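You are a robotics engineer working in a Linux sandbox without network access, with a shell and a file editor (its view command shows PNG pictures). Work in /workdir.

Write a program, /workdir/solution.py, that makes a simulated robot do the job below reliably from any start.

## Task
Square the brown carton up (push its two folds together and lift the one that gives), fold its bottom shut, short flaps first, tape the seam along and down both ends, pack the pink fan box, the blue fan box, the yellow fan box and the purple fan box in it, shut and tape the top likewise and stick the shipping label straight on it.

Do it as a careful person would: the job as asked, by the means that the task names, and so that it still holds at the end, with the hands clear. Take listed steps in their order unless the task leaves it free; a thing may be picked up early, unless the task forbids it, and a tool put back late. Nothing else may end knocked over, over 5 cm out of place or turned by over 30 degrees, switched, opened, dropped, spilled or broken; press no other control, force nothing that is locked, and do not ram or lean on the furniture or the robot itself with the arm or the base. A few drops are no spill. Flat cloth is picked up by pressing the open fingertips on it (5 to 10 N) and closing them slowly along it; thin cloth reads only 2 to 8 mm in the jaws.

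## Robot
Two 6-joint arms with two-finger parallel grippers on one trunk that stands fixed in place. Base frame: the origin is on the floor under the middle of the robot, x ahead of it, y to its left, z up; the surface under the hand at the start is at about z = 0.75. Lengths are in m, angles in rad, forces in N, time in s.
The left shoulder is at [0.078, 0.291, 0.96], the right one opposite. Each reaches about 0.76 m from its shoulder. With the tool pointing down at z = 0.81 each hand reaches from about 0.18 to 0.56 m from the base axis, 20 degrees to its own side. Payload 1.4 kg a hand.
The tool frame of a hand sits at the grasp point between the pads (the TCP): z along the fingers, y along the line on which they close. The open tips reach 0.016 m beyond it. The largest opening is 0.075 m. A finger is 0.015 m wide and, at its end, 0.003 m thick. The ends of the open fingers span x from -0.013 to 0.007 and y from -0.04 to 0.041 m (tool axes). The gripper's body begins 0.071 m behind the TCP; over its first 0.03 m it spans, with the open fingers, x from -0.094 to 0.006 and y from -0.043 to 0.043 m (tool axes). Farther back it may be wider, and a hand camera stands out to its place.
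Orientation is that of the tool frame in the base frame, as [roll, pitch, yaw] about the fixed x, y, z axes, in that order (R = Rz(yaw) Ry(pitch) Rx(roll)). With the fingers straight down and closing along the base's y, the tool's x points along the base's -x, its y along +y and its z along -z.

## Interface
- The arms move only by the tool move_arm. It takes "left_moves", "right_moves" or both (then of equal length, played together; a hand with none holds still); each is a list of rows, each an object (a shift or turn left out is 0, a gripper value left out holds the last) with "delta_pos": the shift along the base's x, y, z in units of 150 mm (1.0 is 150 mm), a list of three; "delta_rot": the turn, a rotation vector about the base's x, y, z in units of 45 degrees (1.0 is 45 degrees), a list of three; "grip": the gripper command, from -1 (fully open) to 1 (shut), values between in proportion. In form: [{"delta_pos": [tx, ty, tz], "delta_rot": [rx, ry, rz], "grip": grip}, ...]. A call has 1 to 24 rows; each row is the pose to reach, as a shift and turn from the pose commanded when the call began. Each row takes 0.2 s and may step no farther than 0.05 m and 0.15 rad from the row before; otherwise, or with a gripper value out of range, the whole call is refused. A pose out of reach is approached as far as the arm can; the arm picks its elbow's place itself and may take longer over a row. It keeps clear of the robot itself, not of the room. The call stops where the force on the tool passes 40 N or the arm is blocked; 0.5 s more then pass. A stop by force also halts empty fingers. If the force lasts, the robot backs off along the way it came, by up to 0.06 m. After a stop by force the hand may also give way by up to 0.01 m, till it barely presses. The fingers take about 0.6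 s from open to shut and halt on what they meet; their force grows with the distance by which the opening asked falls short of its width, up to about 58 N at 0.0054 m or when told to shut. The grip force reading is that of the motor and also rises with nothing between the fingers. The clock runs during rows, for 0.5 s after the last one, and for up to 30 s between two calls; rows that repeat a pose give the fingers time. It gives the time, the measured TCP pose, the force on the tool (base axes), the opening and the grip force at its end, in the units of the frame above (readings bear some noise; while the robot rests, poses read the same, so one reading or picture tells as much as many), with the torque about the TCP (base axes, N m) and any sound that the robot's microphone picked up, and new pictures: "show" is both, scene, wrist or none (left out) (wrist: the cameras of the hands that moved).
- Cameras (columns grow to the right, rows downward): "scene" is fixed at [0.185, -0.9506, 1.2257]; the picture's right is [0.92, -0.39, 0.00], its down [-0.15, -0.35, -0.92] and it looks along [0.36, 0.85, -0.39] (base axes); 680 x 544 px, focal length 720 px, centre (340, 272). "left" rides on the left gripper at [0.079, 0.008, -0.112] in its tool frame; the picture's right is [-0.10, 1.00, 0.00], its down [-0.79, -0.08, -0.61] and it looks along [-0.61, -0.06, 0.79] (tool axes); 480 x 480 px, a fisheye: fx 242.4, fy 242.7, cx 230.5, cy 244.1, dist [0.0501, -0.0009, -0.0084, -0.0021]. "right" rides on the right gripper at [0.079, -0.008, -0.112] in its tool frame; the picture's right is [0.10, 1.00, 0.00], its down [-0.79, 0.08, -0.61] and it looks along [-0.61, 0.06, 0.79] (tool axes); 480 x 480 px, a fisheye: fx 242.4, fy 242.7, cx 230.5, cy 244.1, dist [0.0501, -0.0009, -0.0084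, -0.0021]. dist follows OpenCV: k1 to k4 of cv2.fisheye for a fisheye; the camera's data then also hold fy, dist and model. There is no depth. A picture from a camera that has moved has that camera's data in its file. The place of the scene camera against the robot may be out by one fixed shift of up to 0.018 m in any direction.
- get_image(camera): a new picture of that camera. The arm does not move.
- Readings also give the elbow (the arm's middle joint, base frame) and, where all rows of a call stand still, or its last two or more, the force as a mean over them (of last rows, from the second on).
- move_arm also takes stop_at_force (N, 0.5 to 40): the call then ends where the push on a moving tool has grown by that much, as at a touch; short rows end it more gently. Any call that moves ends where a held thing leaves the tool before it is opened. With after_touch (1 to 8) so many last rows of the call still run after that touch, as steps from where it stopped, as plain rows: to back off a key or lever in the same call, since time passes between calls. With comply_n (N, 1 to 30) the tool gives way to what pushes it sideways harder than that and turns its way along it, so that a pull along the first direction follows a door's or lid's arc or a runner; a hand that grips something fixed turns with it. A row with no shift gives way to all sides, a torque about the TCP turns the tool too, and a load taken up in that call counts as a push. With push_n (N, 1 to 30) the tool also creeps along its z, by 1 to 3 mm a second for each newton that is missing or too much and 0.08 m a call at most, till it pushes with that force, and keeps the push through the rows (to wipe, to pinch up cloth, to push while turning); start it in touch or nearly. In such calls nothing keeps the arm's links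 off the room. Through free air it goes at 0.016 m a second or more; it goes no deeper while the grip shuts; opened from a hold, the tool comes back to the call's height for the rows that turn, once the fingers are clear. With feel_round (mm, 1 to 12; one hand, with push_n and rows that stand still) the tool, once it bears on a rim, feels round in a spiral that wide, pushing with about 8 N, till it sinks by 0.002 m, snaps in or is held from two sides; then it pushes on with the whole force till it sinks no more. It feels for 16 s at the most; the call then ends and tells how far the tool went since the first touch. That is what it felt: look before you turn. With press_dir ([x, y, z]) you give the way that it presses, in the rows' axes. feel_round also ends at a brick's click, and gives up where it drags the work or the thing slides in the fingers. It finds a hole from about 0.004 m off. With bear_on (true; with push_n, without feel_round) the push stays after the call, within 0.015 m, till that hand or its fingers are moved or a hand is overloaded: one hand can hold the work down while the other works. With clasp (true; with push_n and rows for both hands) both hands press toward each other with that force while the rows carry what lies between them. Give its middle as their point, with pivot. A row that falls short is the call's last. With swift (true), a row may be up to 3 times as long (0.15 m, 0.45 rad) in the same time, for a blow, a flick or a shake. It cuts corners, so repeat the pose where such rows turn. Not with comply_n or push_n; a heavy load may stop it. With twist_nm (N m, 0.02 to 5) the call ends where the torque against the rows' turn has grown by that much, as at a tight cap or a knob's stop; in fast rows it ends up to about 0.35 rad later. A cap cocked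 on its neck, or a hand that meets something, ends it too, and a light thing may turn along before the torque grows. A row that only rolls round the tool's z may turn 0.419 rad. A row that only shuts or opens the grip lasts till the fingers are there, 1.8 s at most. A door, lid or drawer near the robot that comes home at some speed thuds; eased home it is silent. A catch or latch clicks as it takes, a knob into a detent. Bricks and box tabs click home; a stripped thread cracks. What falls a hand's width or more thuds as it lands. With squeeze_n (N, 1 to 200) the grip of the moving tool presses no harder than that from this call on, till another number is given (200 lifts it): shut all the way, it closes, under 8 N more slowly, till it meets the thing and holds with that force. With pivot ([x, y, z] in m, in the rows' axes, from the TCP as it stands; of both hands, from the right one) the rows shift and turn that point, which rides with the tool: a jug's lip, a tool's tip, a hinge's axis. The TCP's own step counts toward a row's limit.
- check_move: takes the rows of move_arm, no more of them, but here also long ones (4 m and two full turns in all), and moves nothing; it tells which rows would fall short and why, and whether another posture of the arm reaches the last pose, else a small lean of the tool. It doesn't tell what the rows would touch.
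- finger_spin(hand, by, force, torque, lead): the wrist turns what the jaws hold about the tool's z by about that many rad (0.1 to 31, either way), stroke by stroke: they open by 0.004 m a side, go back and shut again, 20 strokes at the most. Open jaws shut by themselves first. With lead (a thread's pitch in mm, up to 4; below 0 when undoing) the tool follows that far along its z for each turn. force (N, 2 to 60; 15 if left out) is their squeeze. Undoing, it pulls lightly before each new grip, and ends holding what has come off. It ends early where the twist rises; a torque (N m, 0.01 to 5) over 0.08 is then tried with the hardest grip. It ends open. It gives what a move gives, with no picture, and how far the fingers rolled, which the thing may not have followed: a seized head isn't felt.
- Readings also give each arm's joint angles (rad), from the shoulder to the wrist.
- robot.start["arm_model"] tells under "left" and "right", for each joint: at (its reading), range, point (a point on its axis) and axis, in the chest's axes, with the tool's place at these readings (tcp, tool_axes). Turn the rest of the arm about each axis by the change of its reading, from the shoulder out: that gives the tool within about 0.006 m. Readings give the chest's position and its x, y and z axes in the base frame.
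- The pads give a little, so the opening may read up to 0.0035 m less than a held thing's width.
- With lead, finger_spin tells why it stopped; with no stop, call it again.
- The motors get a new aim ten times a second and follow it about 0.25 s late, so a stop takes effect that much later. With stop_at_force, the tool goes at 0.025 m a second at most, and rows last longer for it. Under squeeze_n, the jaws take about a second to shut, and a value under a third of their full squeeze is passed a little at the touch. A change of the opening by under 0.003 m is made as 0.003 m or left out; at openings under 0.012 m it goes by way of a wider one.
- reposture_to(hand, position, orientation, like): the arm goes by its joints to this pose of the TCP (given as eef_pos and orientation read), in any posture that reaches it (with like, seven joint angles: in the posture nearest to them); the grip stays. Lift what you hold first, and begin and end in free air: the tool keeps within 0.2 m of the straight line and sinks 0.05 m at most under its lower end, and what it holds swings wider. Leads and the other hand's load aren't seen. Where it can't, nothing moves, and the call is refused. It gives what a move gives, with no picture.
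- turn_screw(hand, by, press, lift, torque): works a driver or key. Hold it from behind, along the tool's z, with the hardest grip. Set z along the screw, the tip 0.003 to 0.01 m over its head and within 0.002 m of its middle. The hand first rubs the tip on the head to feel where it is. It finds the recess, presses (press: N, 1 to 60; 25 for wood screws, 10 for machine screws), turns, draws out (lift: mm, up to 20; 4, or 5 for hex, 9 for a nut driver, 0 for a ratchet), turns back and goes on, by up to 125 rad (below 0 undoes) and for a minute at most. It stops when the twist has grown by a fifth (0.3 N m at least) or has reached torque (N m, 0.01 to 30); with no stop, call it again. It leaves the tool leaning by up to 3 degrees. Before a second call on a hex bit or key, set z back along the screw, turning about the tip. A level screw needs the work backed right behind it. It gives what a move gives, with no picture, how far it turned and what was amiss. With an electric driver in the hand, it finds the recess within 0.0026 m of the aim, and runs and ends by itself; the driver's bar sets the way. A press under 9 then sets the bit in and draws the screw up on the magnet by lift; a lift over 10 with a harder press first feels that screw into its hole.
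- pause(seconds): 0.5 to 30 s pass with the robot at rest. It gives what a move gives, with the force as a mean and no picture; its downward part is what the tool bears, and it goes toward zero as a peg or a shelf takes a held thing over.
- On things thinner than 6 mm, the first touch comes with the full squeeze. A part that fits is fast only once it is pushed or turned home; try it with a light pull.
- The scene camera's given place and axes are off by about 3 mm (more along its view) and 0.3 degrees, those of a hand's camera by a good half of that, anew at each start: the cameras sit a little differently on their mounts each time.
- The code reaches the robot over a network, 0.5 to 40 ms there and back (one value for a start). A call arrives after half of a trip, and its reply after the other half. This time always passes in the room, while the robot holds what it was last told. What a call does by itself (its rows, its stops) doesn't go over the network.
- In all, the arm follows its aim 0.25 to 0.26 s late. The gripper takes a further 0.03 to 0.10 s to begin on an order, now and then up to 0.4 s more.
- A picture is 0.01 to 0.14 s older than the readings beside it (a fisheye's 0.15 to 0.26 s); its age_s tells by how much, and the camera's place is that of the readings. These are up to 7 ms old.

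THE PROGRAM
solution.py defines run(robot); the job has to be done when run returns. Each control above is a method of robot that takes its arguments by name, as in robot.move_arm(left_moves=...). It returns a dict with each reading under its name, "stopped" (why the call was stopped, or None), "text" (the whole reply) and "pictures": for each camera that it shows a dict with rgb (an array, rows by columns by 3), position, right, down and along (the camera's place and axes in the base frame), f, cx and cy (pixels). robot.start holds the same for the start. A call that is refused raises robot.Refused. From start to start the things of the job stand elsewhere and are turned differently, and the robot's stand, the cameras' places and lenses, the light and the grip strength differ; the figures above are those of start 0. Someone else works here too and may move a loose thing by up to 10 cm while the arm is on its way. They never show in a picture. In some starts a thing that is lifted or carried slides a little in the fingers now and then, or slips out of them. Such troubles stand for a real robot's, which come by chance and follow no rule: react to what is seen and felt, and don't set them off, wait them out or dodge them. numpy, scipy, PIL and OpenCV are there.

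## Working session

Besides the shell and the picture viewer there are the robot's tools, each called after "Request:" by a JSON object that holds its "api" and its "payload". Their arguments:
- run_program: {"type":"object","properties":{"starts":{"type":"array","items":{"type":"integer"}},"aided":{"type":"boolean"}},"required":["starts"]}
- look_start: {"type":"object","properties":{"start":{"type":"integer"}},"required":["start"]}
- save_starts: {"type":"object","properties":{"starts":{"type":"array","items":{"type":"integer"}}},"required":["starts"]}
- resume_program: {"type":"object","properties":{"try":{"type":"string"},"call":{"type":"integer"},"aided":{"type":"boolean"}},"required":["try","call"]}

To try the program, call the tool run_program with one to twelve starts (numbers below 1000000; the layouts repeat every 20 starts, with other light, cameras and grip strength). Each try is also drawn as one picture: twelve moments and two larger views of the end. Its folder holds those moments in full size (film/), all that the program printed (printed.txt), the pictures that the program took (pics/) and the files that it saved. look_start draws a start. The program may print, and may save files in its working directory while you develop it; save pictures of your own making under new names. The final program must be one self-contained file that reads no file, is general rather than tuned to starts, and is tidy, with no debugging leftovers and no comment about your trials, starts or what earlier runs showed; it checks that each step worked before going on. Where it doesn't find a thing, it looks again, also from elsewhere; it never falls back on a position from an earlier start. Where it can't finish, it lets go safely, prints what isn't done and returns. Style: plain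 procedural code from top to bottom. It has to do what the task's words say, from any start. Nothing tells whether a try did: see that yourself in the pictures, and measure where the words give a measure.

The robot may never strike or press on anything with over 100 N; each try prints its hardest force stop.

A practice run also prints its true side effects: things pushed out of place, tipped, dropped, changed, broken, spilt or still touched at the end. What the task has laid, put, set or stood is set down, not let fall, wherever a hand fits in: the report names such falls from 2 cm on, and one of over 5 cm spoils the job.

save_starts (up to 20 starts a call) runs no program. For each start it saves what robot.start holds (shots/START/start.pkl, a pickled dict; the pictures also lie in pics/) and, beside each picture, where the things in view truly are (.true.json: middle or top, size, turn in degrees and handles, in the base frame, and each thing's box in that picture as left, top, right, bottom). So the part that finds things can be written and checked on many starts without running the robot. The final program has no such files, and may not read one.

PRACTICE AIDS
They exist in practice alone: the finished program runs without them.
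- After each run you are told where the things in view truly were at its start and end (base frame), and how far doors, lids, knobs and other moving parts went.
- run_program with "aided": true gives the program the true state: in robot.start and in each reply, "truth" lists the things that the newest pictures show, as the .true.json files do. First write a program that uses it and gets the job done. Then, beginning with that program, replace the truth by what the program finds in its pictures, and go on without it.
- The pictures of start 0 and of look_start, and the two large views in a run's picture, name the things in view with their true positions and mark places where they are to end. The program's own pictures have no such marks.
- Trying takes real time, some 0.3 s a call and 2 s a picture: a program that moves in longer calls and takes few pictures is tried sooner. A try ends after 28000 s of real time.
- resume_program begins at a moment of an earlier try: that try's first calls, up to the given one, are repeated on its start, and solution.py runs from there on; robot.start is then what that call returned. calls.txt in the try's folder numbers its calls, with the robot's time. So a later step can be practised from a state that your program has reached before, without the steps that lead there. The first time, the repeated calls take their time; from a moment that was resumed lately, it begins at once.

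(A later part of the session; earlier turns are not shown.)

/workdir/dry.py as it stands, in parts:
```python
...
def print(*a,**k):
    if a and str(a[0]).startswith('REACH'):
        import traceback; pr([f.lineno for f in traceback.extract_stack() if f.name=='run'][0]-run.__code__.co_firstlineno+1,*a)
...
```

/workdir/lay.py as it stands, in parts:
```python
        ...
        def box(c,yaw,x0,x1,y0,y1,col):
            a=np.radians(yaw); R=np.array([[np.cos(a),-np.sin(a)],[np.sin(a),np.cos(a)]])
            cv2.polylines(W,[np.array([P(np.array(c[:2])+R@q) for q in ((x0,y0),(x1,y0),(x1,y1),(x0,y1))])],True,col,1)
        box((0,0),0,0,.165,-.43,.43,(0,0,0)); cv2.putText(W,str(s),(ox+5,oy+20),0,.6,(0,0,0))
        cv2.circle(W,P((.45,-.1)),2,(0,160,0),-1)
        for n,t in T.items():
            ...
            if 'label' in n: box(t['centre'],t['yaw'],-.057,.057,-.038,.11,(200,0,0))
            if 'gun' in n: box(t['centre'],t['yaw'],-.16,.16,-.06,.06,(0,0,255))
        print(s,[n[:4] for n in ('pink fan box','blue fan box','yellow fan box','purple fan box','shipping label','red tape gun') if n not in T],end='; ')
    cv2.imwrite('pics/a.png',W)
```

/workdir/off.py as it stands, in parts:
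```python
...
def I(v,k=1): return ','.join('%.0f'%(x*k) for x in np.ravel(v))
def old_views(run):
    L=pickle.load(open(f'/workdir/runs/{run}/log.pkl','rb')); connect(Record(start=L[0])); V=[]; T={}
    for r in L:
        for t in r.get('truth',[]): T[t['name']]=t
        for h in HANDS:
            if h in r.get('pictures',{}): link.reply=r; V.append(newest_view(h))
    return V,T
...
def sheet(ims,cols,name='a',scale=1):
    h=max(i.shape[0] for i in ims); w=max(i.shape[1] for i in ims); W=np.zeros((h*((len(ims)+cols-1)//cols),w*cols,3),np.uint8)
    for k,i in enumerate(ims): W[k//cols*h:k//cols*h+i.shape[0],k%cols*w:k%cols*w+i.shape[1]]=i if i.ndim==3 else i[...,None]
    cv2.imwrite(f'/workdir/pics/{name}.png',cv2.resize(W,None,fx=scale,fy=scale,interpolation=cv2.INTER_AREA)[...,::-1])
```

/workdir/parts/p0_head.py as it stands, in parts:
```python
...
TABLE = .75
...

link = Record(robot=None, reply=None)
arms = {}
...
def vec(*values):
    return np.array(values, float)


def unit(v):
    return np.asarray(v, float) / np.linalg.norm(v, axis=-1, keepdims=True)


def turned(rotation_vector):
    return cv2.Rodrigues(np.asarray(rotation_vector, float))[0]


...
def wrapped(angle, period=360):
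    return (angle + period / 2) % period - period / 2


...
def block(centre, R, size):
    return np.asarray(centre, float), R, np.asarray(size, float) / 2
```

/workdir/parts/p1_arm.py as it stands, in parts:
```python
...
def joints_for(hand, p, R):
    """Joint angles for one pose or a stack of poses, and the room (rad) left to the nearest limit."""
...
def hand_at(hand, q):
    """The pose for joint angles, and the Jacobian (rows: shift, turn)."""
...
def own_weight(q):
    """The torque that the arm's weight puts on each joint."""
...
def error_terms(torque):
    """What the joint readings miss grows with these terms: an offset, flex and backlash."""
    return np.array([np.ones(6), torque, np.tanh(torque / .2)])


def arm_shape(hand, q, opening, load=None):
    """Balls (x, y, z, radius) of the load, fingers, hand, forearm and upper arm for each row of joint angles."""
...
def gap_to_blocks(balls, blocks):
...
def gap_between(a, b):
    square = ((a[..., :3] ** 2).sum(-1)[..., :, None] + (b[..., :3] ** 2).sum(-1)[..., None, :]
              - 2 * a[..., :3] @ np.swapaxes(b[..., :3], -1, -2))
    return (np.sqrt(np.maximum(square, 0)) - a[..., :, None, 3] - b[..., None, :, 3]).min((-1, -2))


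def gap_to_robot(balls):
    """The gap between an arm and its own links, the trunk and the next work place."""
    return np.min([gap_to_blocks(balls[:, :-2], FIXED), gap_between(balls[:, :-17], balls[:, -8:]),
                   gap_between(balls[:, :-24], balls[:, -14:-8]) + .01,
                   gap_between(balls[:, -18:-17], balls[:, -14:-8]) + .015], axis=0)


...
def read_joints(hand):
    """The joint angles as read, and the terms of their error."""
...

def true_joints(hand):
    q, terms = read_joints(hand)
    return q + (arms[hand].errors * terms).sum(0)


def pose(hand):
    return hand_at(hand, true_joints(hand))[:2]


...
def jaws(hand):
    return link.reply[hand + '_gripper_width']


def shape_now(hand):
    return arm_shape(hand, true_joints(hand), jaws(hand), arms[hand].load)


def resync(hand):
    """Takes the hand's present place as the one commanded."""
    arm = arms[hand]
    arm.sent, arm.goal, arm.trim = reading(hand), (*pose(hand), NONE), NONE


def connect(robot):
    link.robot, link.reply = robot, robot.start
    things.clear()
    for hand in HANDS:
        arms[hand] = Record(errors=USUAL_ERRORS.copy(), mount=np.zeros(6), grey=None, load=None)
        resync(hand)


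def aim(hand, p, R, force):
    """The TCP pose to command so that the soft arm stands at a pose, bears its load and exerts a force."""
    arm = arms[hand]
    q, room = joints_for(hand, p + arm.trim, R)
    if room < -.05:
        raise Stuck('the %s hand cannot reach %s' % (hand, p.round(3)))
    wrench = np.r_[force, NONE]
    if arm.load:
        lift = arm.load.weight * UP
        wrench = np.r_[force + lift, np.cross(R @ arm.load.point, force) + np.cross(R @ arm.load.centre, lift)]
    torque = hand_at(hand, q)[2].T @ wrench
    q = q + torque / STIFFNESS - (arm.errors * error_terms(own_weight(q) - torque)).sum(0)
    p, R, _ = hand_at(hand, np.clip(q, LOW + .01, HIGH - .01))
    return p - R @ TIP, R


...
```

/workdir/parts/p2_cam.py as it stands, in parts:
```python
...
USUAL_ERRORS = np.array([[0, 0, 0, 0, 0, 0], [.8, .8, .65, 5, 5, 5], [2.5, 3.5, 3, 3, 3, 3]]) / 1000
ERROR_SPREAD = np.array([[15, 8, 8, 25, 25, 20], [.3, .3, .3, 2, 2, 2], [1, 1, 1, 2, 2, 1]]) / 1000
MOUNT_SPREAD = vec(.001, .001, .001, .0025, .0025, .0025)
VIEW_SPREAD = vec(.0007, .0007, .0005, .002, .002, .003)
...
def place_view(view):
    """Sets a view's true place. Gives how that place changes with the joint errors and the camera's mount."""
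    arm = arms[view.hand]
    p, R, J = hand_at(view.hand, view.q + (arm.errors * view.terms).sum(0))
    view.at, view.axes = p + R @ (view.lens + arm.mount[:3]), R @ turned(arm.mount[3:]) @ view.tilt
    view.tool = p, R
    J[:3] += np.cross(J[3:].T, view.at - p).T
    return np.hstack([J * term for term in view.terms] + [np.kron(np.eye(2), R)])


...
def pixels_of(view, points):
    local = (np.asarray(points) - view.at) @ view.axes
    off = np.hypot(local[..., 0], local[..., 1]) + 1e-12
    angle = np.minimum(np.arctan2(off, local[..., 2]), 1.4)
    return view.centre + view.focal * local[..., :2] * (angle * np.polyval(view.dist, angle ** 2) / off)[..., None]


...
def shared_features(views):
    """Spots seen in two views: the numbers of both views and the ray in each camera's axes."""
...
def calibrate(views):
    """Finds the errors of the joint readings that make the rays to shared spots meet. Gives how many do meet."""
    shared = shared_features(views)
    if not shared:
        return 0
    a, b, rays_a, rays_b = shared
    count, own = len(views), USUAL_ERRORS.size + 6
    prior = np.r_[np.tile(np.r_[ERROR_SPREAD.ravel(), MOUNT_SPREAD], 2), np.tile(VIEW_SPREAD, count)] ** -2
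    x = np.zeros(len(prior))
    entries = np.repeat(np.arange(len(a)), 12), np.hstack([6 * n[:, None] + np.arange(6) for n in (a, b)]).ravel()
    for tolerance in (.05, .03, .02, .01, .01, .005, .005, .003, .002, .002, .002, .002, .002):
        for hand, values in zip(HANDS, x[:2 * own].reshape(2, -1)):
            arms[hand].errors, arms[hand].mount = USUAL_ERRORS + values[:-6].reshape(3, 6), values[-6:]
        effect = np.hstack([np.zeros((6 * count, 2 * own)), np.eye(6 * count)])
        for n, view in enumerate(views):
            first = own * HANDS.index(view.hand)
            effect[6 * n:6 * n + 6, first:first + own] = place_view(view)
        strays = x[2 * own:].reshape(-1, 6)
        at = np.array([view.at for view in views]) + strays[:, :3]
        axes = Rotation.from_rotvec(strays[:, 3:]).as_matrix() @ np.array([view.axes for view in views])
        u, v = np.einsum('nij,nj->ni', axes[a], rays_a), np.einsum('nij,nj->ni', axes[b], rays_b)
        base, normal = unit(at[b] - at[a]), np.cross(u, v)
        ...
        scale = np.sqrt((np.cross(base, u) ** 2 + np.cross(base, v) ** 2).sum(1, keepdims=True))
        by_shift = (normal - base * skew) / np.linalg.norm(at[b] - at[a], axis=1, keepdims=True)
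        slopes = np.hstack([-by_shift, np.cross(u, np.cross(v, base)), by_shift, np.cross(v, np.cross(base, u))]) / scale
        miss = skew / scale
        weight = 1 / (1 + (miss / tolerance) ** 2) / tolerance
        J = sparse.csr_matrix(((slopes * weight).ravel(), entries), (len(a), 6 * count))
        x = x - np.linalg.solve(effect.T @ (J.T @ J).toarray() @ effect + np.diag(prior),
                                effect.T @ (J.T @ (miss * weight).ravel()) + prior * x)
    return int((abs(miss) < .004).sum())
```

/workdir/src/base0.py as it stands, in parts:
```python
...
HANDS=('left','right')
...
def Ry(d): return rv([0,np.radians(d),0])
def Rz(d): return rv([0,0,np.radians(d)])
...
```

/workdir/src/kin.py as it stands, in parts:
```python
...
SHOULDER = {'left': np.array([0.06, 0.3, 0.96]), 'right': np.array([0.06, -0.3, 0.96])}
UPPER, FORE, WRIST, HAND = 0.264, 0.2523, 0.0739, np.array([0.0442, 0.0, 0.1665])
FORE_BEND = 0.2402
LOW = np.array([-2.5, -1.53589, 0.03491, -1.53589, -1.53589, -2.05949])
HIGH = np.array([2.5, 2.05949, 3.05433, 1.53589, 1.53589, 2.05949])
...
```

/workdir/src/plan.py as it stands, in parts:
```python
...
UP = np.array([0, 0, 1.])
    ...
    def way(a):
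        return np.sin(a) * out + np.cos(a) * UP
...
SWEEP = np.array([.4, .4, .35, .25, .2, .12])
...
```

View /workdir/pics/a.png

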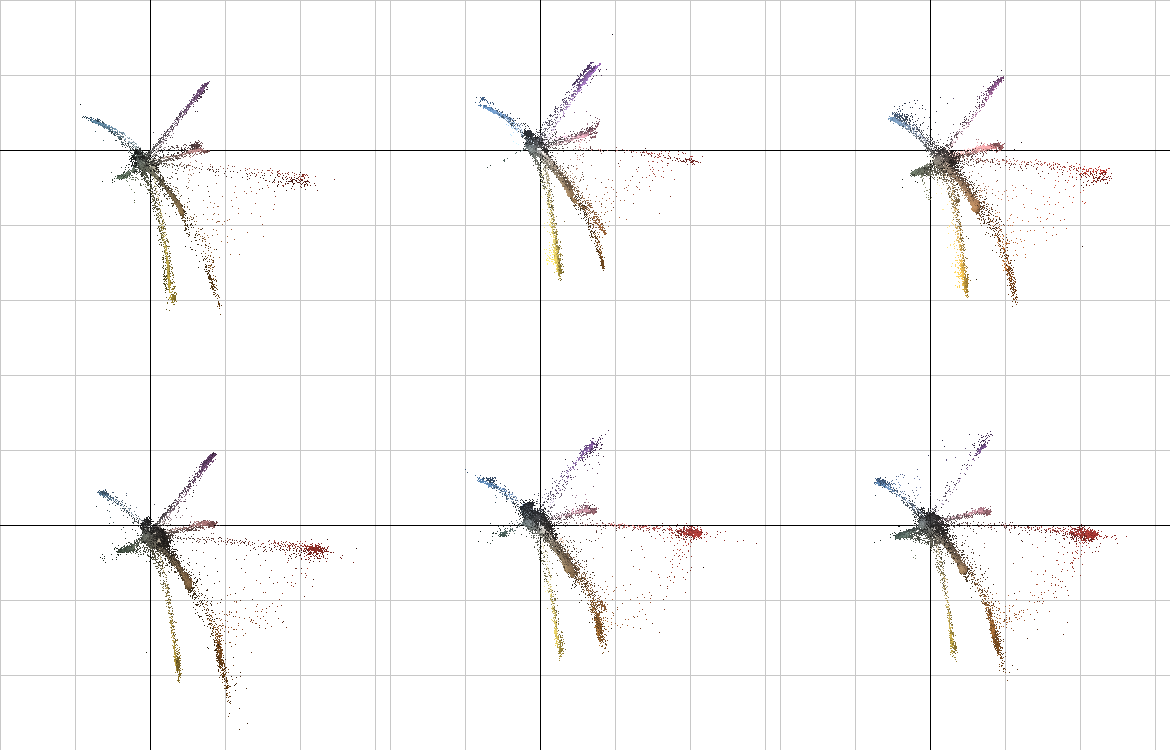

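```bash
cd /workdir; cat > parts/p3_see.py <<'EOF'
# ---------------------------------------------------------------- colours and outlines

TINTS = {'brown': (.26, -.31), 'orange': (.48, -.8), 'yellow': (.19, -.85), 'red': (1.06, -.09), 'pink': (.38, .09),
         'purple': (.4, .5), 'blue': (-.32, .28), 'floor': (-.14, -.09)}
CORNERS = np.array(list(product((-1, 1), repeat=3)), float)
EDGE_POINTS = np.array([p for p in product(np.linspace(-1, 1, 6), repeat=3) if (np.abs(p) == 1).sum() >= 2])


def tint_of(rgb):
    """Log ratios of red and blue to green, which stay the same in light and shade."""
    logs = np.log(cv2.GaussianBlur(rgb.astype(np.float32), (0, 0), .9) + 3)
    return logs[..., ::2] - logs[..., 1:2]


def sampled(view, image, points):
    at = pixels_of(view, points).astype(np.float32)
    flat = at.reshape(-1, at.shape[-2], 2)
    return cv2.remap(image, flat[..., 0], flat[..., 1], cv2.INTER_LINEAR).reshape(at.shape[:-1] + image.shape[2:])


def hidden(view):
    """The pixels that may show the robot itself or lie outside the lens."""
    mask = np.ones(view.rgb.shape[:2], np.uint8)
    cv2.circle(mask, tuple(view.centre.astype(int)), int(view.focal[0] * 1.08), 0, -1)
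    cv2.fillPoly(mask, [OWN_HAND[2:]], 1)
    local = (view.balls[:, :3] - view.at) @ view.axes
    far = np.linalg.norm(local, axis=1)
    ahead = (local[:, 2] > .25 * far) & (far > .06)
    sizes = view.focal[0] * 1.25 * np.arcsin(np.minimum((view.balls[:, 3] + .004) / far, 1))
    for at, size in zip(pixels_of(view, view.balls[ahead, :3]), sizes[ahead]):
        cv2.circle(mask, tuple(at.astype(int)), int(size), 1, -1)
    return mask > 0


def learn_grey(views):
    """Notes the tint of the bare table in each hand's camera."""
    spots = np.array(list(product(np.arange(.25, .7, .01), np.arange(-.6, .3, .01), [TABLE])))
    for hand in HANDS:
        tints = np.vstack([sampled(v, tint_of(v.rgb), spots)[sampled(v, np.float32(~hidden(v)), spots) > .9]
                           for v in views if v.hand == hand])
        grey = np.zeros(2)
        for reach in (.3, .2, .12, .08, .06, .05):
            grey = np.median(tints[np.linalg.norm(tints - grey, axis=1) < reach], axis=0)
        arms[hand].grey = grey


def evidence(view, colours):
    """For each pixel: 1 where it has one of the colours, -1 where it is bare, and near 0 where they may be hidden."""
    if not hasattr(view, 'colour'):
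        tint = tint_of(view.rgb) - np.float32(arms[view.hand].grey)
        pure = np.float32(list(TINTS.values()))
        along = tint @ pure.T
        share = along / (pure ** 2).sum(1)
        kept = np.clip(share, np.float32([.68 if name == 'orange' else 0 for name in TINTS]), 1.45)
        view.colour = (kept ** 2 * (pure ** 2).sum(1) - 2 * kept * along).argmin(-1)
        view.share = np.take_along_axis(share, view.colour[..., None], -1)[..., 0] * (view.colour < len(TINTS) - 1)
        view.trust = np.clip(cv2.blur(view.rgb.max(-1), (3, 3)) / np.float32(20) - .8, 0, 1)
        view.hidden = hidden(view)
    score = np.clip(view.share * 4 - 2, -1, 1)
    wanted = np.isin(view.colour, [list(TINTS).index(name) for name in colours])
    score = np.where(wanted, score, np.minimum(score, -.3))
    return np.float32(np.where(view.hidden, np.maximum(score, 0), score) * view.trust)


def solid(shape):
    centre, R, half = shape
    return centre + (EDGE_POINTS * half) @ R.T


def drum(centre, R, radius, height):
    rim = np.array([(radius * cos(a), radius * sin(a), s * height / 2) for a in range(0, 360, 18) for s in (-1, 1)])
    return centre + rim @ R.T


def silhouette(view, bodies):
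    """The pixels covered by convex bodies, each given by points."""
    mask = np.zeros(view.rgb.shape[:2], np.uint8)
    pixels = (pixels_of(view, np.vstack(bodies)) * 16).astype(np.int32)
    for points in np.split(pixels, np.cumsum([len(body) for body in bodies])[:-1]):
        cv2.fillConvexPoly(mask, cv2.convexHull(points), 1, cv2.LINE_8, 4)
    return mask


def climb(rate, start, steps, halvings=4):
    """Pattern search for the values that rate best."""
    x, steps = np.array(start, float), np.array(steps, float)
    best = rate(x)
    for _ in range(halvings + 1):
        for _ in range(12):
            before = x
            for change in list(np.diag(steps)[steps > 0]) + [None]:
                for trial in (x + change, x - change) if change is not None else (2 * x - before,):
                    score = rate(trial)
                    if score > best:
                        x, best = trial, score
                        break
            if x is before:
                break
        steps = steps / 2
    return x


def fit(model, start, steps, views, colours, spread=None):
    """The values for which a model's outline best covers the colours in the views, and how well it does (up to 1)."""
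    images = [evidence(view, colours) for view in views] if isinstance(colours[0], str) else colours

    def rate(x):
        bodies = model(x)
        covered = sum(cv2.sumElems(cv2.copyTo(image, silhouette(view, bodies)))[0] for view, image in zip(views, images))
        return covered - (0 if spread is None else 20 * (((x - start) / spread) ** 2).sum())

    x = climb(rate, start, steps)
    inside = np.concatenate([image[silhouette(view, model(x)) > 0] for view, image in zip(views, images)])
    return x, inside.sum() / (abs(inside).sum() + 100)


def spot_from_above(views, images, size, height):
    """Where (x, y, heading) a level rectangle of this size at this height shows best in the images."""
    cell = .005
    grid = np.stack(np.meshgrid(np.arange(.1, .9, cell), np.arange(-.75, .6, cell), [height], indexing='ij'), -1)[:, :, 0]
    votes = np.array([sampled(view, image, grid) for view, image in zip(views, images)])
    plan = votes.sum(0) / (abs(votes).sum(0) + .5)
    reach = int(np.hypot(*size) / 2 / cell) + 1
    around = np.stack(np.meshgrid(*[np.arange(-reach, reach + 1) * cell] * 2, indexing='ij'), -1)
    found = []
    for angle in range(-90, 90, 6):
        stencil = np.float32(np.clip((np.array(size) / 2 - abs(around @ Rz(angle)[:2, :2])) / cell + .5, 0, 1).prod(-1))
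        score = cv2.filter2D(plan, -1, stencil / stencil.sum(), borderType=cv2.BORDER_CONSTANT)
        found.append((score.max(), *grid.reshape(-1, 3)[score.argmax(), :2], angle))
    return np.array(max(found)[1:])


EOF
cat > t8.py <<'EOF'
from off import *
for run in ('035_start7','035_start1','035_start4'):
    V,T,A=pickle.load(open(f'cal/{run}_v.pkl','rb')); arms.update(A); V=V[::3]; learn_grey(V); print(run,[arms[h].grey for h in HANDS])
    for n in ('pink','blue','yellow','purple'):
        t=T[n+' fan box']; t0=time.time()
        s=spot_from_above(V,[evidence(v,[n]) for v in V],(.125,.05),.78); t1=time.time(); out=[]
        for W in (V,[v for v in V if v.hand=='left'],[v for v in V if v.hand=='right']):
            x,g=fit(lambda x:[solid(block([x[0],x[1],x[3]],Rz(x[2]),[.125,.05,.04]))],[*s,.77],[.004,.004,3,.004],W,[n])
            out+=[((x[[0,1,3]]-t['centre'])*1000).round(1),wrapped(x[2]-t['yaw'],180).round(1)]
        print(n,t['centre'],I(s[:2]-t['centre'][:2],1000),*out,'%.2f %.1fs %.1fs'%(g,t1-t0,time.time()-t1))
EOF
python3 t8.py
```

```text
035_start7 [array([-0.058, -0.095], dtype=float32), array([-0.02, -0.08], dtype=float32)]
pink [0.393, 0.149, 0.77] 2,-4 [ 3.  -3.  -6.2] -0.4 [ 3.3 -3.5 -7. ] 0.0 [ 4. -3. -6.] -2.2 0.83 2.0s 1.4s
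blue [0.352, 0.269, 0.77] 3,-4 [ 5.   0.  -7.2] -0.2 [ 5.5 -0.5 -8. ] -0.1 [ 5.8 -4.  -2. ] -2.5 0.69 0.3s 1.5s
yellow [0.578, 0.168, 0.77] -3,-8 [  3.8  -5.5 -10.5] -0.5 [  4.   -6.  -11.5] -1.2 [ 2.8 -6.2 -8.5] 0.6 0.64 0.3s 1.4s
purple [0.614, -0.007, 0.77] -19,-13 [  2.5  -6.2 -12. ] -1.2 [ 11.  -11.5 -20. ] 1.0 [  2.8  -3.7 -12. ] -1.8 0.67 0.4s 2.3s
035_start1 [array([-0.059,  0.009], dtype=float32), array([-0.074,  0.014], dtype=float32)]
pink [0.378, 0.146, 0.77] -3,-6 [-1.5 -4.  -3.3] -0.8 [-1.7 -4.  -4. ] -0.6 [-1.5 -5.  -1.8] -1.6 0.83 1.9s 1.5s
blue [0.258, 0.155, 0.77] -3,-20 [-1.5 -2.5 -2. ] -1.2 [-2. -2. -4.] -2.0 [-1.5 -3.   0. ] 0.2 0.65 0.4s 1.8s
yellow [0.549, 0.119, 0.77] -4,-9 [-0.2 -5.  -7.5] -1.8 [ 0.  -6.5 -8. ] -0.4 [ 0.3 -4.  -7. ] -1.0 0.69 0.4s 1.5s
purple [0.445, 0.235, 0.77] 0,-5 [-0.5 -5.  -5.5] -0.4 [ 0.  -4.5 -5.5] -0.6 [-1. -5. -5.] -0.8 0.63 0.4s 1.6s
035_start4 [array([ 0.049, -0.067], dtype=float32), array([-0.049,  0.008], dtype=float32)]
pink [0.398, 0.213, 0.77] -13,7 [-14.7   6.   -6. ] 1.2 [-14.5   6.3  -6.5] 0.3 [-15.   3.  -4.] 0.7 0.82 1.8s 1.5s
blue [0.551, 0.199, 0.77] -11,-4 [-13.5   9.5  -8. ] 2.0 [-14.5   9.   -8.5] 2.0 [-12.5  10.   -7. ] 7.2 0.58 0.4s 1.9s
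yellow [0.678, 0.098, 0.77] -33,2 [-10.   10.5 -12. ] 0.5 [-10.  10. -12.] 1.1 [-15.    6.   -6.2] -1.0 0.68 0.4s 1.7s
purple [0.611, 0.278, 0.77] -36,7 [-16.2  10.8  -9.2] 2.1 [-15.5  10.5 -10. ] 2.7 [-16.   7.  -8.] 2.5 0.41 0.4s 1.6s
```

```bash
cd /workdir; cat > t9.py <<'EOF'
from off import *
ims=[]
for run in ('035_start7','035_start1','035_start4'):
    V,T,A=pickle.load(open(f'cal/{run}_v.pkl','rb')); arms.update(A); V=V[::2]
    a,b,u,v=shared_features(V); at=np.array([x.at for x in V]); ax=np.array([x.axes for x in V])
    u=np.einsum('nij,nj->ni',ax[a],u); v=np.einsum('nij,nj->ni',ax[b],v); n=np.cross(u,v); d=at[b]-at[a]
    P=at[a]+u*((np.cross(d,v)*n).sum(1)/(n*n).sum(1))[:,None]; ok=(np.linalg.norm(n,axis=1)>.2)&(abs((d*unit(n)).sum(1))<.003); P=P[ok]
    W=np.full((240,1200,3),255,np.uint8)
    for z in (.75,.7635,.79,.825): W[int((.84-z)*2000)]=(255,180,180)
    for p in P:
        if .72<p[2]<.84 and .15<p[0]<.8 and -.7<p[1]<.4: W[int((.84-p[2])*2000),int((p[0]-.15)*900)]=0; W[int((.84-p[2])*2000),int(620+(p[1]+.7)*500)]=0
    ims.append(W); print(len(P),((P[:,2]<.8)&(P[:,2]>.72)&(P[:,0]<.6)&(abs(P[:,1])<.5)).sum())
sheet(ims,1)
EOF
python3 t9.py
```

```text
13074 2103
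12209 1947
10969 2150
```

View /workdir/pics/a.png

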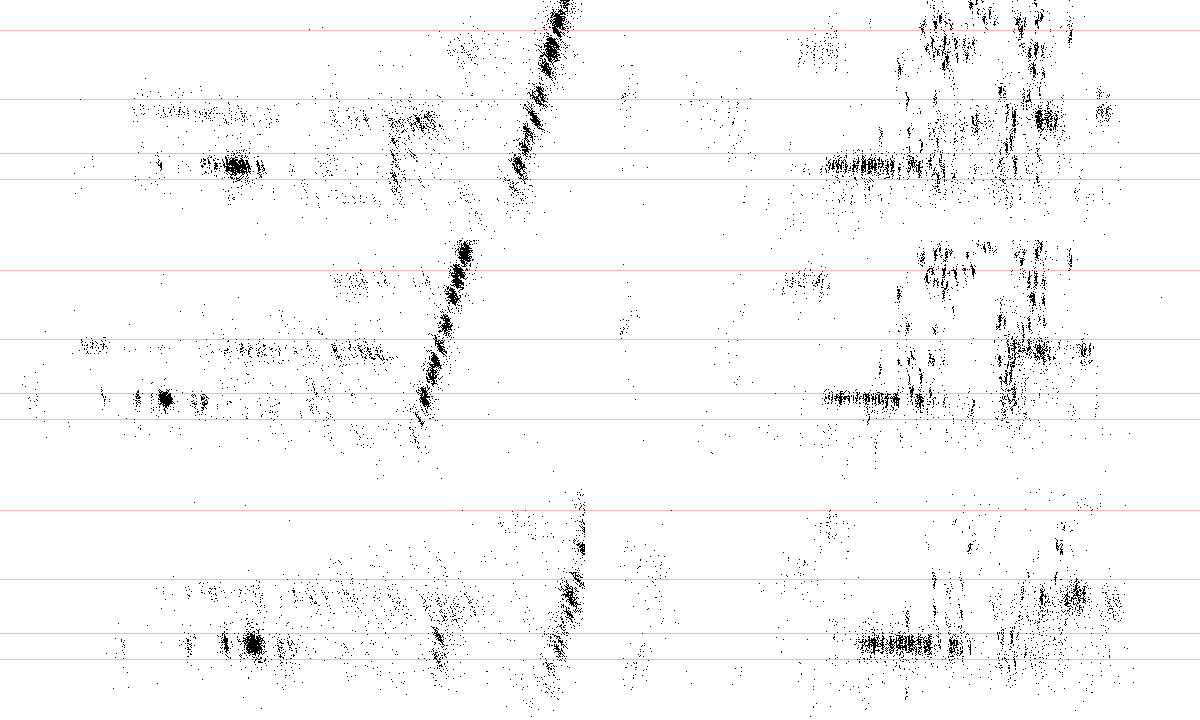

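```bash
cd /workdir; cat > cal/fit2.py <<'EOF'
import sys; sys.path.insert(0,'/workdir')
from off import *
def skew(v): return np.cross(np.eye(3),v)
W=np.array([1000]*3+[57.3*4]*3)
def feats(e):
    h,q=e['h'],e['q']; p,R,J=hand_at(h,q); c=p+R@LENS[h]; J=J.copy(); J[:3]+=np.cross(J[3:].T,c-p).T; tau=own_weight(q)
    out=vec(np.cos(q[0]),np.sin(q[0]),0); side=np.cross(UP,out); way=lambda a:np.sin(a)*out+np.cos(a)*UP
    def rot(ax,o): return np.r_[np.cross(ax,c-o),ax][:,None]
    def tr(d): return np.r_[d,NONE][:,None]*.2
    S=SHOULDER[h]; p2=S+.02*out+UPPER*way(q[1]); p3=p2+FORE*way(q[1]+q[2]-FORE_BEND)
    F={'off':J,'mount':np.kron(np.diag([.1,.2]),R),'tau':J*tau,'sgn':J*np.tanh(tau/.2),'sgn1':J*np.tanh(tau/1.),'sgn.05':J*np.tanh(tau/.05),'dir':J*e['dir'],'gain':J*q,'sq':J*q**2,'h2':np.hstack([J*np.sin(2*q),J*np.cos(2*q)]),
       'baseT':np.hstack([tr(d) for d in np.eye(3)]),'baseR':np.hstack([rot(d,S) for d in np.eye(3)[:2]]),
       'len':np.hstack([tr(out),tr(side),tr(way(q[1])),tr(way(q[1]+q[2]-FORE_BEND)),tr(way(q[1:4].sum()))]),
       'twist':np.hstack([rot(out,S),rot(way(q[1]),p2),rot(way(q[1]+q[2]),p3),rot(way(q[1:4].sum()),p3)]),
       'toolR':np.hstack([rot(R[:,i],p-R@TIP) for i in range(3)]),'worldR':np.hstack([rot(d,p-R@TIP) for d in np.eye(3)]),
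       'couple':np.hstack([J[:,[i]]*q[j] for i in (1,2,3) for j in (1,2,3) if i!=j])}
    G=np.block([[np.eye(3),-skew(c-[.4,0,.9]),(c-[.4,0,.9])[:,None]],[np.zeros((3,3)),np.eye(3),np.zeros((3,1))]])
    return F,G,np.r_[e['e']+np.cross(e['rot'],c-e['tool'][0]),e['rot']]
D=[]
for run in ('035_start7','035_start1','035_start4'):
    E=pickle.load(open(f'/workdir/cal/{run}_e.pkl','rb')); last={}
    for e in E: e['dir']=np.sign(e['q']-last.get(e['h'],e['q'])); last[e['h']]=e['q']
    D.append([(e['h']=='right',*feats(e)) for e in E if e['cnt']>1200])
def solve(terms,show=False):
    tot=0; rms=[]
    for E in D:
        A=np.vstack([np.hstack([G]+[F[t]*(k==s) for s in (0,1) for t in terms])*W[:,None] for k,F,G,y in E]); y=np.concatenate([e[3]*W for e in E])
        pr=np.r_[[1/.05]*7,[1/.01]*(A.shape[1]-7)]; s=.5
        for _ in range(4):
            H=A.T@A/s**2+np.diag(pr**2); x=np.linalg.solve(H,A.T@y/s**2); r=y-A@x; s=np.sqrt((r**2).sum()/(len(r)-A.shape[1]+np.trace(np.linalg.solve(H,np.diag(pr**2)))))
        tot+=len(r)*np.log(s)+.5*((r/s)**2).sum()+.5*((x*pr)**2).sum()+.5*np.linalg.slogdet(H)[1]-np.log(pr).sum(); rms.append(s)
        if show:
            print('gauge',I(x[:7],1000)); i=7; out={}
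            for k in (0,1):
                for t in terms: n=E[0][1][t].shape[1]; out.setdefault(t,[]).append((x[i:i+n]*1000).round(1)); i+=n
            for t in terms: print('  ',t,*out[t])
    return tot,np.round(rms,2)
terms=['off','mount']; print(solve(terms))
for it in range(5):
    R=sorted((solve(terms+[t])[0],t) for t in D[0][0][1] if t not in terms); print([(t,round(s)) for s,t in R[:5]]); terms.append(R[0][1]); print(terms,solve(terms))
solve(terms,True)
EOF
python3 cal/fit2.py
```

```text
(np.float64(662.0455552758533), array([0.91, 0.92, 1.07]))
[('sgn1', 522), ('sgn', 526), ('tau', 539), ('sgn.05', 547), ('gain', 613)]
['off', 'mount', 'sgn1'] (np.float64(521.6406380950865), array([0.73, 0.8 , 0.82]))
[('baseR', 482), ('baseT', 492), ('tau', 513), ('len', 524), ('worldR', 525)]
['off', 'mount', 'sgn1', 'baseR'] (np.float64(482.1753344803684), array([0.68, 0.73, 0.77]))
[('tau', 474), ('baseT', 479), ('sgn', 486), ('sgn.05', 498), ('len', 498)]
['off', 'mount', 'sgn1', 'baseR', 'tau'] (np.float64(473.6737059865028), array([0.61, 0.7 , 0.76]))
[('baseT', 472), ('sgn', 482), ('toolR', 490), ('sgn.05', 492), ('worldR', 497)]
['off', 'mount', 'sgn1', 'baseR', 'tau', 'baseT'] (np.float64(471.5375535027685), array([0.6 , 0.7 , 0.75]))
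[('sgn', 479), ('toolR', 488), ('sgn.05', 490), ('worldR', 496), ('len', 500)]
['off', 'mount', 'sgn1', 'baseR', 'tau', 'baseT', 'sgn'] (np.float64(479.0758142991925), array([0.6 , 0.69, 0.75]))
gauge -3,2,3,-2,5,11,-2
   off [ -9.7  12.2   0.1 -40.1   3.8  22.4] [ -7.2  -4.9   1.9 -15.4  -1.7  14. ]
   mount [ -0.8   5.6 -12.5  -1.7 -13.7   3.1] [  2.8  15.8 -18.3  -0.5  -1.5  -1.1]
   sgn1 [ 0.  -4.6  0.3  0.1  1.9  0. ] [0.  3.4 1.9 2.1 3.1 0. ]
   baseR [-4.7 -2.8] [-5.7  3. ]
   tau [0.  1.  0.9 2.7 1.2 0. ] [0.  0.9 0.1 5.6 3.8 0. ]
   baseT [-5.8  2.7  3.5] [ 5.8 -2.6 -3.4]
   sgn [0.  4.7 0.1 3.1 4.3 0. ] [0.  2.4 1.9 1.7 1.8 0. ]
gauge 2,3,4,6,-8,12,-3
   off [ -7.4   1.7   1.5 -22.7  -7.4  15.3] [ -3.6  -1.   -0.9  17.7 -15.1   2.8]
   mount [  4.1   1.9 -13.1   1.5 -15.5   2.7] [ 27.8   2.3 -17.3  -0.2  15.7  -0.5]
   sgn1 [ 0.  -3.2  1.4  1.8  1.2  0. ] [ 0.   5.1 -0.9  4.   1.2  0. ]
   baseR [-4.7  0.3] [-6.3 -0.7]
   tau [0.  0.7 0.5 0.3 1.  0. ] [0.  0.5 0.5 5.1 1.2 0. ]
   baseT [-3.8 -2.1  3.8] [ 3.9  2.1 -3.8]
   sgn [0.  4.5 1.5 5.4 4.7 0. ] [ 0.   1.3 -0.9  1.8  1.6  0. ]
gauge 7,-4,8,4,-30,-1,5
   off [11.4 14.7  2.3 41.6 -8.6  5.2] [ 21.6 -11.1   4.2  -7.  -42.8   0.4]
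   mount [ 1.6  4.1 -5.1  0.9 -3.9  0.1] [-17.8  22.7  21.9  -4.7   4.8  -5.2]
   sgn1 [0.  5.5 2.2 3.1 0.7 0. ] [0.  5.2 4.2 2.3 3.8 0. ]
   baseR [-0.1 -6.8] [0.  5.5]
   tau [0.  0.3 0.9 3.4 0.1 0. ] [ 0.   0.9 -0.2  6.5  4.5  0. ]
   baseT [11.1 -2.7  0.1] [-11.    2.6  -0. ]
   sgn [ 0.  -0.1  2.3  4.3  4.5  0. ] [0.  0.8 4.2 1.6 1.4 0. ]
```

```bash
cd /workdir; python3 - <<'EOF'
import re
s=open('parts/p1_arm.py').read()
s=s.replace('''def true_joints(hand):
    q, terms = read_joints(hand)
    return q + (arms[hand].errors * terms).sum(0)


def pose(hand):
    return hand_at(hand, true_joints(hand))[:2]
''','''def corrected(hand, q, terms):
    """The true pose for joint readings, and the Jacobian."""
    arm = arms[hand]
    p, R, J = hand_at(hand, q + (arm.errors * terms).sum(0))
    tilt = turned(arm.base[3:])
    return SHOULDER[hand] + arm.base[:3] + tilt @ (p - SHOULDER[hand]), tilt @ R, J


def pose(hand):
    return corrected(hand, *read_joints(hand))[:2]
''')
s=s.replace("arm_shape(hand, true_joints(hand), jaws(hand)","arm_shape(hand, joints_for(hand, *pose(hand))[0], jaws(hand)")
s=s.replace("mount=np.zeros(6), grey","base=USUAL_BASE, mount=np.zeros(6), grey")
s=s.replace('''    q, room = joints_for(hand, p + arm.trim, R)
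''','''    back = turned(-arm.base[3:])
    q, room = joints_for(hand, SHOULDER[hand] + back @ (p + arm.trim - SHOULDER[hand] - arm.base[:3]), back @ R)
''')
open('parts/p1_arm.py','w').write(s)
s=open('parts/p2_cam.py').read()
s=s.replace("ERROR_SPREAD = np.array([[15, 8, 8,","ERROR_SPREAD = np.array([[5, 6, 6,")
s=s.replace("MOUNT_SPREAD =","USUAL_BASE = vec(0, 0, 0, 0, -.016, 0)\nBASE_SPREAD = vec(.003, .002, .002, .005, .005, .001)\nMOUNT_SPREAD =",1)
s=s.replace('''    """Sets a view's true place. Gives how that place changes with the joint errors and the camera's mount."""''','''    """Sets a view's true place. Gives how that changes with the errors of the joints, the base and the mount."""''')
s=s.replace("p, R, J = hand_at(view.hand, view.q + (arm.errors * view.terms).sum(0))","p, R, J = corrected(view.hand, view.q, view.terms)")
s=s.replace("    return np.hstack([J * term for term in view.terms] + [np.kron(np.eye(2), R)])","""    by_base = np.eye(6)
    by_base[:3, 3:] = np.cross(view.at - SHOULDER[view.hand], np.eye(3))
    return np.hstack([J * term for term in view.terms] + [by_base, np.kron(np.eye(2), R)])""")
s=s.replace("USUAL_ERRORS.size + 6","USUAL_ERRORS.size + 12").replace("ERROR_SPREAD.ravel(), MOUNT_SPREAD","ERROR_SPREAD.ravel(), BASE_SPREAD, MOUNT_SPREAD")
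s=s.replace("""            arms[hand].errors, arms[hand].mount = USUAL_ERRORS + values[:-6].reshape(3, 6), values[-6:]
""","""            arm = arms[hand]
            arm.errors, arm.base, arm.mount = USUAL_ERRORS + values[:3], USUAL_BASE + values[3], values[4]
""").replace("x[:2 * own].reshape(2, -1)","x[:2 * own].reshape(2, -1, 6)")
s=s.replace('''meet. Gives how many do meet."""''','''meet. Gives these spots."""''').replace("""    if not shared:
        return 0
""","""    if not shared:
        return np.zeros((0, 3))
""")
s=s.replace("""    return int((abs(miss) < .004).sum())
""","""    spread = (normal ** 2).sum(1) + 1e-12
    spots = at[a] + u * ((np.cross(at[b] - at[a], v) * normal).sum(1) / spread)[:, None]
    return spots[(abs(miss[:, 0]) < .004) & (spread > .04)]


def level(spots, views):
    \"\"\"Tilts and lifts both arms' frames till the spots on the table and on the things lie at their known heights.\"\"\"
    spots = spots[(abs(spots - [.45, -.1, .785]) < [.3, .55, .06]).all(1)]
    cells = np.unique((spots[:, :2] / .04).round(), axis=0, return_inverse=True, return_counts=True)
    weights = cells[2][cells[1].ravel()] ** -.5
    above = spots[:, 2:] - TABLE - vec(0, FLAT_TOP, BOX[2], FEEDER[2])
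    middle = vec(.06, 0, .96)
    levers = np.c_[np.ones(len(spots)), spots[:, 1], middle[0] - spots[:, 0]]
    spread = vec(.002, .006, .007)

    def rate(x):
        return weights @ np.exp(-((above + (levers @ x)[:, None]) / .004) ** 2).sum(1) - ((x / spread) ** 2).sum()

    x = climb(rate, max(np.array(list(product((-2, -1, 0, 1, 2), repeat=3))) * spread, key=rate), spread / 2)
    tilt = vec(x[1], x[2], 0)
    for hand in HANDS:
        arms[hand].base = arms[hand].base + np.r_[x[0] * UP + np.cross(tilt, SHOULDER[hand] - middle), tilt]
    for view in views:
        place_view(view)
""")
open('parts/p2_cam.py','w').write(s)
s=open('parts/p0_head.py').read()
s=s.replace("link = Record","""BOX = vec(.125, .05, .04)
FEEDER = vec(.118, .12, .075)
FLAT_TOP = .013

link = Record""").replace("BOX = vec(","BOX = np.array([").replace(".05, .04)",".05, .04])").replace("FEEDER = vec(.118, .12, .075)","FEEDER = np.array([.118, .12, .075])")
open('parts/p0_head.py','w').write(s)
EOF
cat > t8.py <<'EOF'
from off import *
for run in ('035_start7','035_start1','035_start4'):
  V0,T=old_views(run)
  for o in (0,2):
    V=V0[o::4]; P=calibrate(V); level(P,V); learn_grey(V); print(run,len(P),[I(arms[h].errors[0],1000)+' b '+I(arms[h].base,1000) for h in HANDS]); out=[]
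    for n in ('pink','blue','yellow','purple'):
        t=T[n+' fan box']
        x,g=fit(lambda x:[solid(block([x[0],x[1],x[3]],Rz(x[2]),[.125,.05,.04]))],[*t['centre'][:2],t['yaw'],.77],[.004,.004,3,.004],V,[n])
        out+=[((x[[0,1,3]]-t['centre'])*1000).round(1)]
    print(*out)
EOF
python3 t8.py
```

```text
035_start7 3311 ['-4,7,2,-42,3,23 b -3,1,1,-2,-20,-0', '-1,0,1,-17,-1,15 b 3,-1,1,-4,-15,-0']
[5.8 0.3 0. ] [ 6.5  2.  -1. ] [ 6.7 -0.5 -1. ] [ 6.5  0.  -1. ]
035_start7 3819 ['-2,4,-0,-40,2,23 b -3,-1,2,2,-20,-0', '-3,-4,-0,-13,-1,12 b 3,1,-1,-0,-12,-0']
[6.  0.5 0.5] [6.  1.7 0.5] [4. 1. 0.] [ 6.  1. -2.]
035_start1 2713 ['-3,-0,3,-24,-9,16 b -2,-1,2,0,-9,-0', '-1,1,2,12,-15,2 b 2,1,0,-0,-11,-0']
[ 0. -2.  0.] [ 0.2 -1.  -1. ] [ 1. -2. -2.] [-0.5 -2.8  0. ]
035_start1 3604 ['-2,1,0,-23,-10,14 b -2,-1,-0,-1,-17,-0', '-2,0,-4,18,-13,0 b 2,1,-2,-2,-14,-0']
[ 1.5 -1.5  0. ] [ 1.2 -1.3 -3. ] [ 2.2 -2.  -2. ] [ 0.5 -2.3  0. ]
035_start4 2691 ['-1,14,6,41,-9,5 b 6,-0,1,1,-22,-0', '10,-3,5,-6,-43,-1 b -6,0,0,3,-12,0']
[-7.2 -1.   1. ] [-7.   0.   0.8] [-7.2 -2.   0.5] [-6.5 -1.7  0. ]
035_start4 3699 ['0,12,-0,51,-9,6 b 6,-2,1,4,-22,0', '9,-8,1,-3,-42,-1 b -6,2,-3,4,-11,0']
[-6.3 -0.3  1.5] [-6.5  1.3  0.5] [-6.2 -1.8  0.2] [-6.5 -0.2 -0.2]
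```

```bash
cd /workdir; python3 - <<'EOF'
import re
s=open('lay.py').read()
s=s.replace("            if 'gun' in n: box(t['centre'],t['yaw'],-.16,.16,-.06,.06,(0,0,255))","""            if 'gun' in n:
                for b in ((-.065,.065,-.012,.012),(.077,.183,-.028,.078),(.18,.248,-.047,0)): box(t['handles'][0],t['yaw'],*b,(0,0,255))
            if 'leaflet' in n: box(t['centre'],t['yaw'],-.21,.21,-.097,.097,(120,120,120))""").replace("print(s,[n[:4]","print(s,T.get('carton leaflet',{}).get('centre',[])[:2],T['brown carton']['centre'][0],[n[:4]").replace("P((.45,-.1))","P((.42,-.12))")
open('lay.py','w').write(s)
EOF
python3 lay.py; python3 - <<'EOF'
from off import *
V,T=old_views('035_start7'); V=V[::4]; P=calibrate(V); P=P[(P[:,0]>.7)&(P[:,0]<.95)&(abs(P[:,1])<.25)&(P[:,2]>.78)]
print(len(P),np.polyfit(P[:,2]-.75,P[:,0],1),np.percentile(P,[1,50,99],axis=0))
EOF
```

```text
0 [] 0.32 ['red ']; 1 [] 0.325 []; 2 [] 0.31 ['red ']; 3 [] 0.302 ['red ']; 4 [] 0.428 ['red ']; 5 [] 0.377 ['red ']; 6 [] 0.337 []; 7 [] 0.376 ['red ']; 8 [] 0.349 []; 9 [] 0.34 ['red ']; 10 [] 0.421 ['red ']; 11 [] 0.409 []; 12 [] 0.317 []; 13 [] 0.343 []; 14 [] 0.472 []; 15 [] 0.475 []; 16 [0.671, -0.037] 0.392 ['red ']; 17 [] 0.421 ['red ']; 2504 [0.574 0.721] [[ 0.739 -0.146  0.783]
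 [ 0.786  0.091  0.863]
 [ 0.87   0.21   1.009]]Traceback (most recent call last):
  File "/workdir/lay.py", line 26, in <module>
    print(s,T.get('carton leaflet',{}).get('centre',[])[:2],T['brown carton']['centre'][0],[n[:4] for n in ('pink fan box','blue fan box','yellow fan box','purple fan box','shipping label','red tape gun') if n not in T],end='; ')
                                                            ~^^^^^^^^^^^^^^^^
KeyError: 'brown carton'
```

View /workdir/pics/a.png

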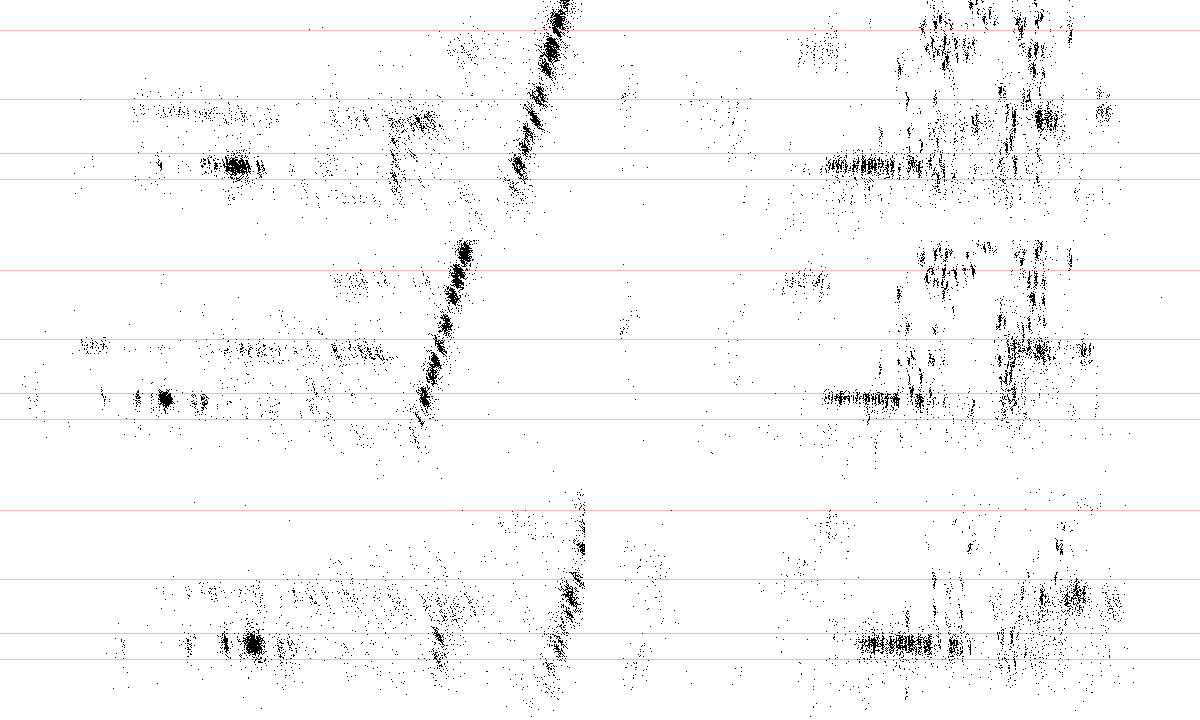

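```bash
cd /workdir; rm -f pics/a.png; cat > t9.py <<'EOF'
from off import *
V,T=old_views('035_start7'); rng=np.random.default_rng(2)
B=[block([.6,0,.79],np.eye(3),[.9,1.3,.1]),block(vec(.54,0,.75)+Ry(30)@[.2,0,.15],Ry(30),[.4,1.2,.32]),block([.95,0,1.2],np.eye(3),[.4,3,1])]
grid=np.array(list(product(np.arange(.2,.76,.05),np.arange(-.62,.36,.05),[.77]))); leaf=np.array(list(product([.68,.85],[-.15,0,.15],[.8,.9])))
cover=np.zeros(len(grid)); pool={}
for h in HANDS:
    v=[x for x in V if x.hand==h][0]; v.balls=v.balls[:0]; m=np.float32(~hidden(v)); cv2.fillPoly(m,[OWN_HAND],0); C=[]
    park=arm_shape(OTHER[h],np.radians([55 if h=='right' else -35,-25,125,45,0,0]),.075)
    while len(C)<1200:
        q=np.radians((np.degrees(rng.uniform(LOW+.17,HIGH-.17))/5).round()*5); q[0]=np.radians(rng.integers(-9,13)*5)*-SIDE[h]
        p,R,_=hand_at(h,q)
        if not(.22<p[0]<.6 and .86<p[2]<1.15 and q[2]>.8) or R[2,2]>.2: continue
        v.q=q; v.terms=error_terms(own_weight(q)); A=place_view(v)
        if sampled(v,m,leaf).mean()<.6: continue
        b=arm_shape(h,q,.075)
        if min(gap_to_blocks(b,B),gap_to_robot(b),gap_between(b,park)-.03)<.04: continue
        d=grid-v.at; r=np.linalg.norm(d,axis=1); C.append((q,A/VIEW_SPREAD[:,None],sampled(v,m,grid)*(-d[:,2]/r)*np.minimum(1,.35/r)))
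    pool[h]=C
prior=np.diag(np.r_[ERROR_SPREAD.ravel(),BASE_SPREAD*3,MOUNT_SPREAD]**-2); S={h:[pool[h][i] for i in range(9)] for h in HANDS}
def rate(S): return sum(np.linalg.slogdet(prior+sum(A.T@A for q,A,c in S[h]))[1] for h in HANDS)-14*np.mean(1/(.1+sum(c for h in HANDS for q,A,c in S[h])))*4
for it in range(2):
  for i in range(9):
    for h in HANDS: S[h][i]=max(pool[h],key=lambda c:rate({**S,h:S[h][:i]+[c]+S[h][i+1:]}))
print(sum(c for h in HANDS for q,A,c in S[h]).reshape(12,-1)[::2,::2].round(1))
import itertools
for h in HANDS:
    Q=np.array([np.radians([55 if h=='left' else -35,-25,125,45,0,0])]+[s[0] for s in S[h]]); D=np.linalg.norm((Q[:,None]-Q)*SWEEP,axis=2)
    o=min(itertools.permutations(range(1,10)),key=lambda o:D[(0,)+o,o+(0,)].sum()); print(h,[tuple(r) for r in np.degrees(Q[list(o)]).round().astype(int).tolist()])
EOF
python3 t9.py
```

```text
[[1.8 2.6 3.1 1.9 3.  3.5 3.8 2.5 2.5 2.7]
 [2.3 2.7 3.8 3.4 3.1 3.5 4.1 3.8 2.2 4.3]
 [2.7 2.7 3.1 4.2 3.8 4.4 4.2 4.  4.3 3.2]
 [2.1 2.1 3.1 3.8 4.7 4.2 3.9 3.5 4.  2.6]
 [2.5 3.1 3.6 3.8 4.5 4.4 4.  5.1 3.8 3.2]
 [2.1 2.5 2.8 3.8 4.5 5.  5.5 5.4 4.3 3.6]]
left [(40, -65, 145, 55, -65, -105), (45, -75, 130, 65, -75, 100), (-55, -60, 130, 70, 20, 110), (-50, -35, 100, 75, 30, -45), (-45, 45, 55, 70, 35, 90), (-60, 60, 60, -40, 35, -60), (40, 35, 95, -20, -35, 50), (15, 35, 90, 55, -60, -80), (35, 35, 95, 80, -40, -30)]
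right [(-40, -5, 105, 65, 20, 0), (-40, 10, 130, 55, 60, 75), (-45, 10, 150, -75, 20, -40), (60, 10, 135, -65, -40, 75), (50, 55, 55, 55, -55, -105), (55, 30, 95, 75, -45, -40), (60, -20, 110, 75, -25, 105), (40, -50, 160, 40, -40, -100), (-30, -75, 130, 55, 55, -70)]
```

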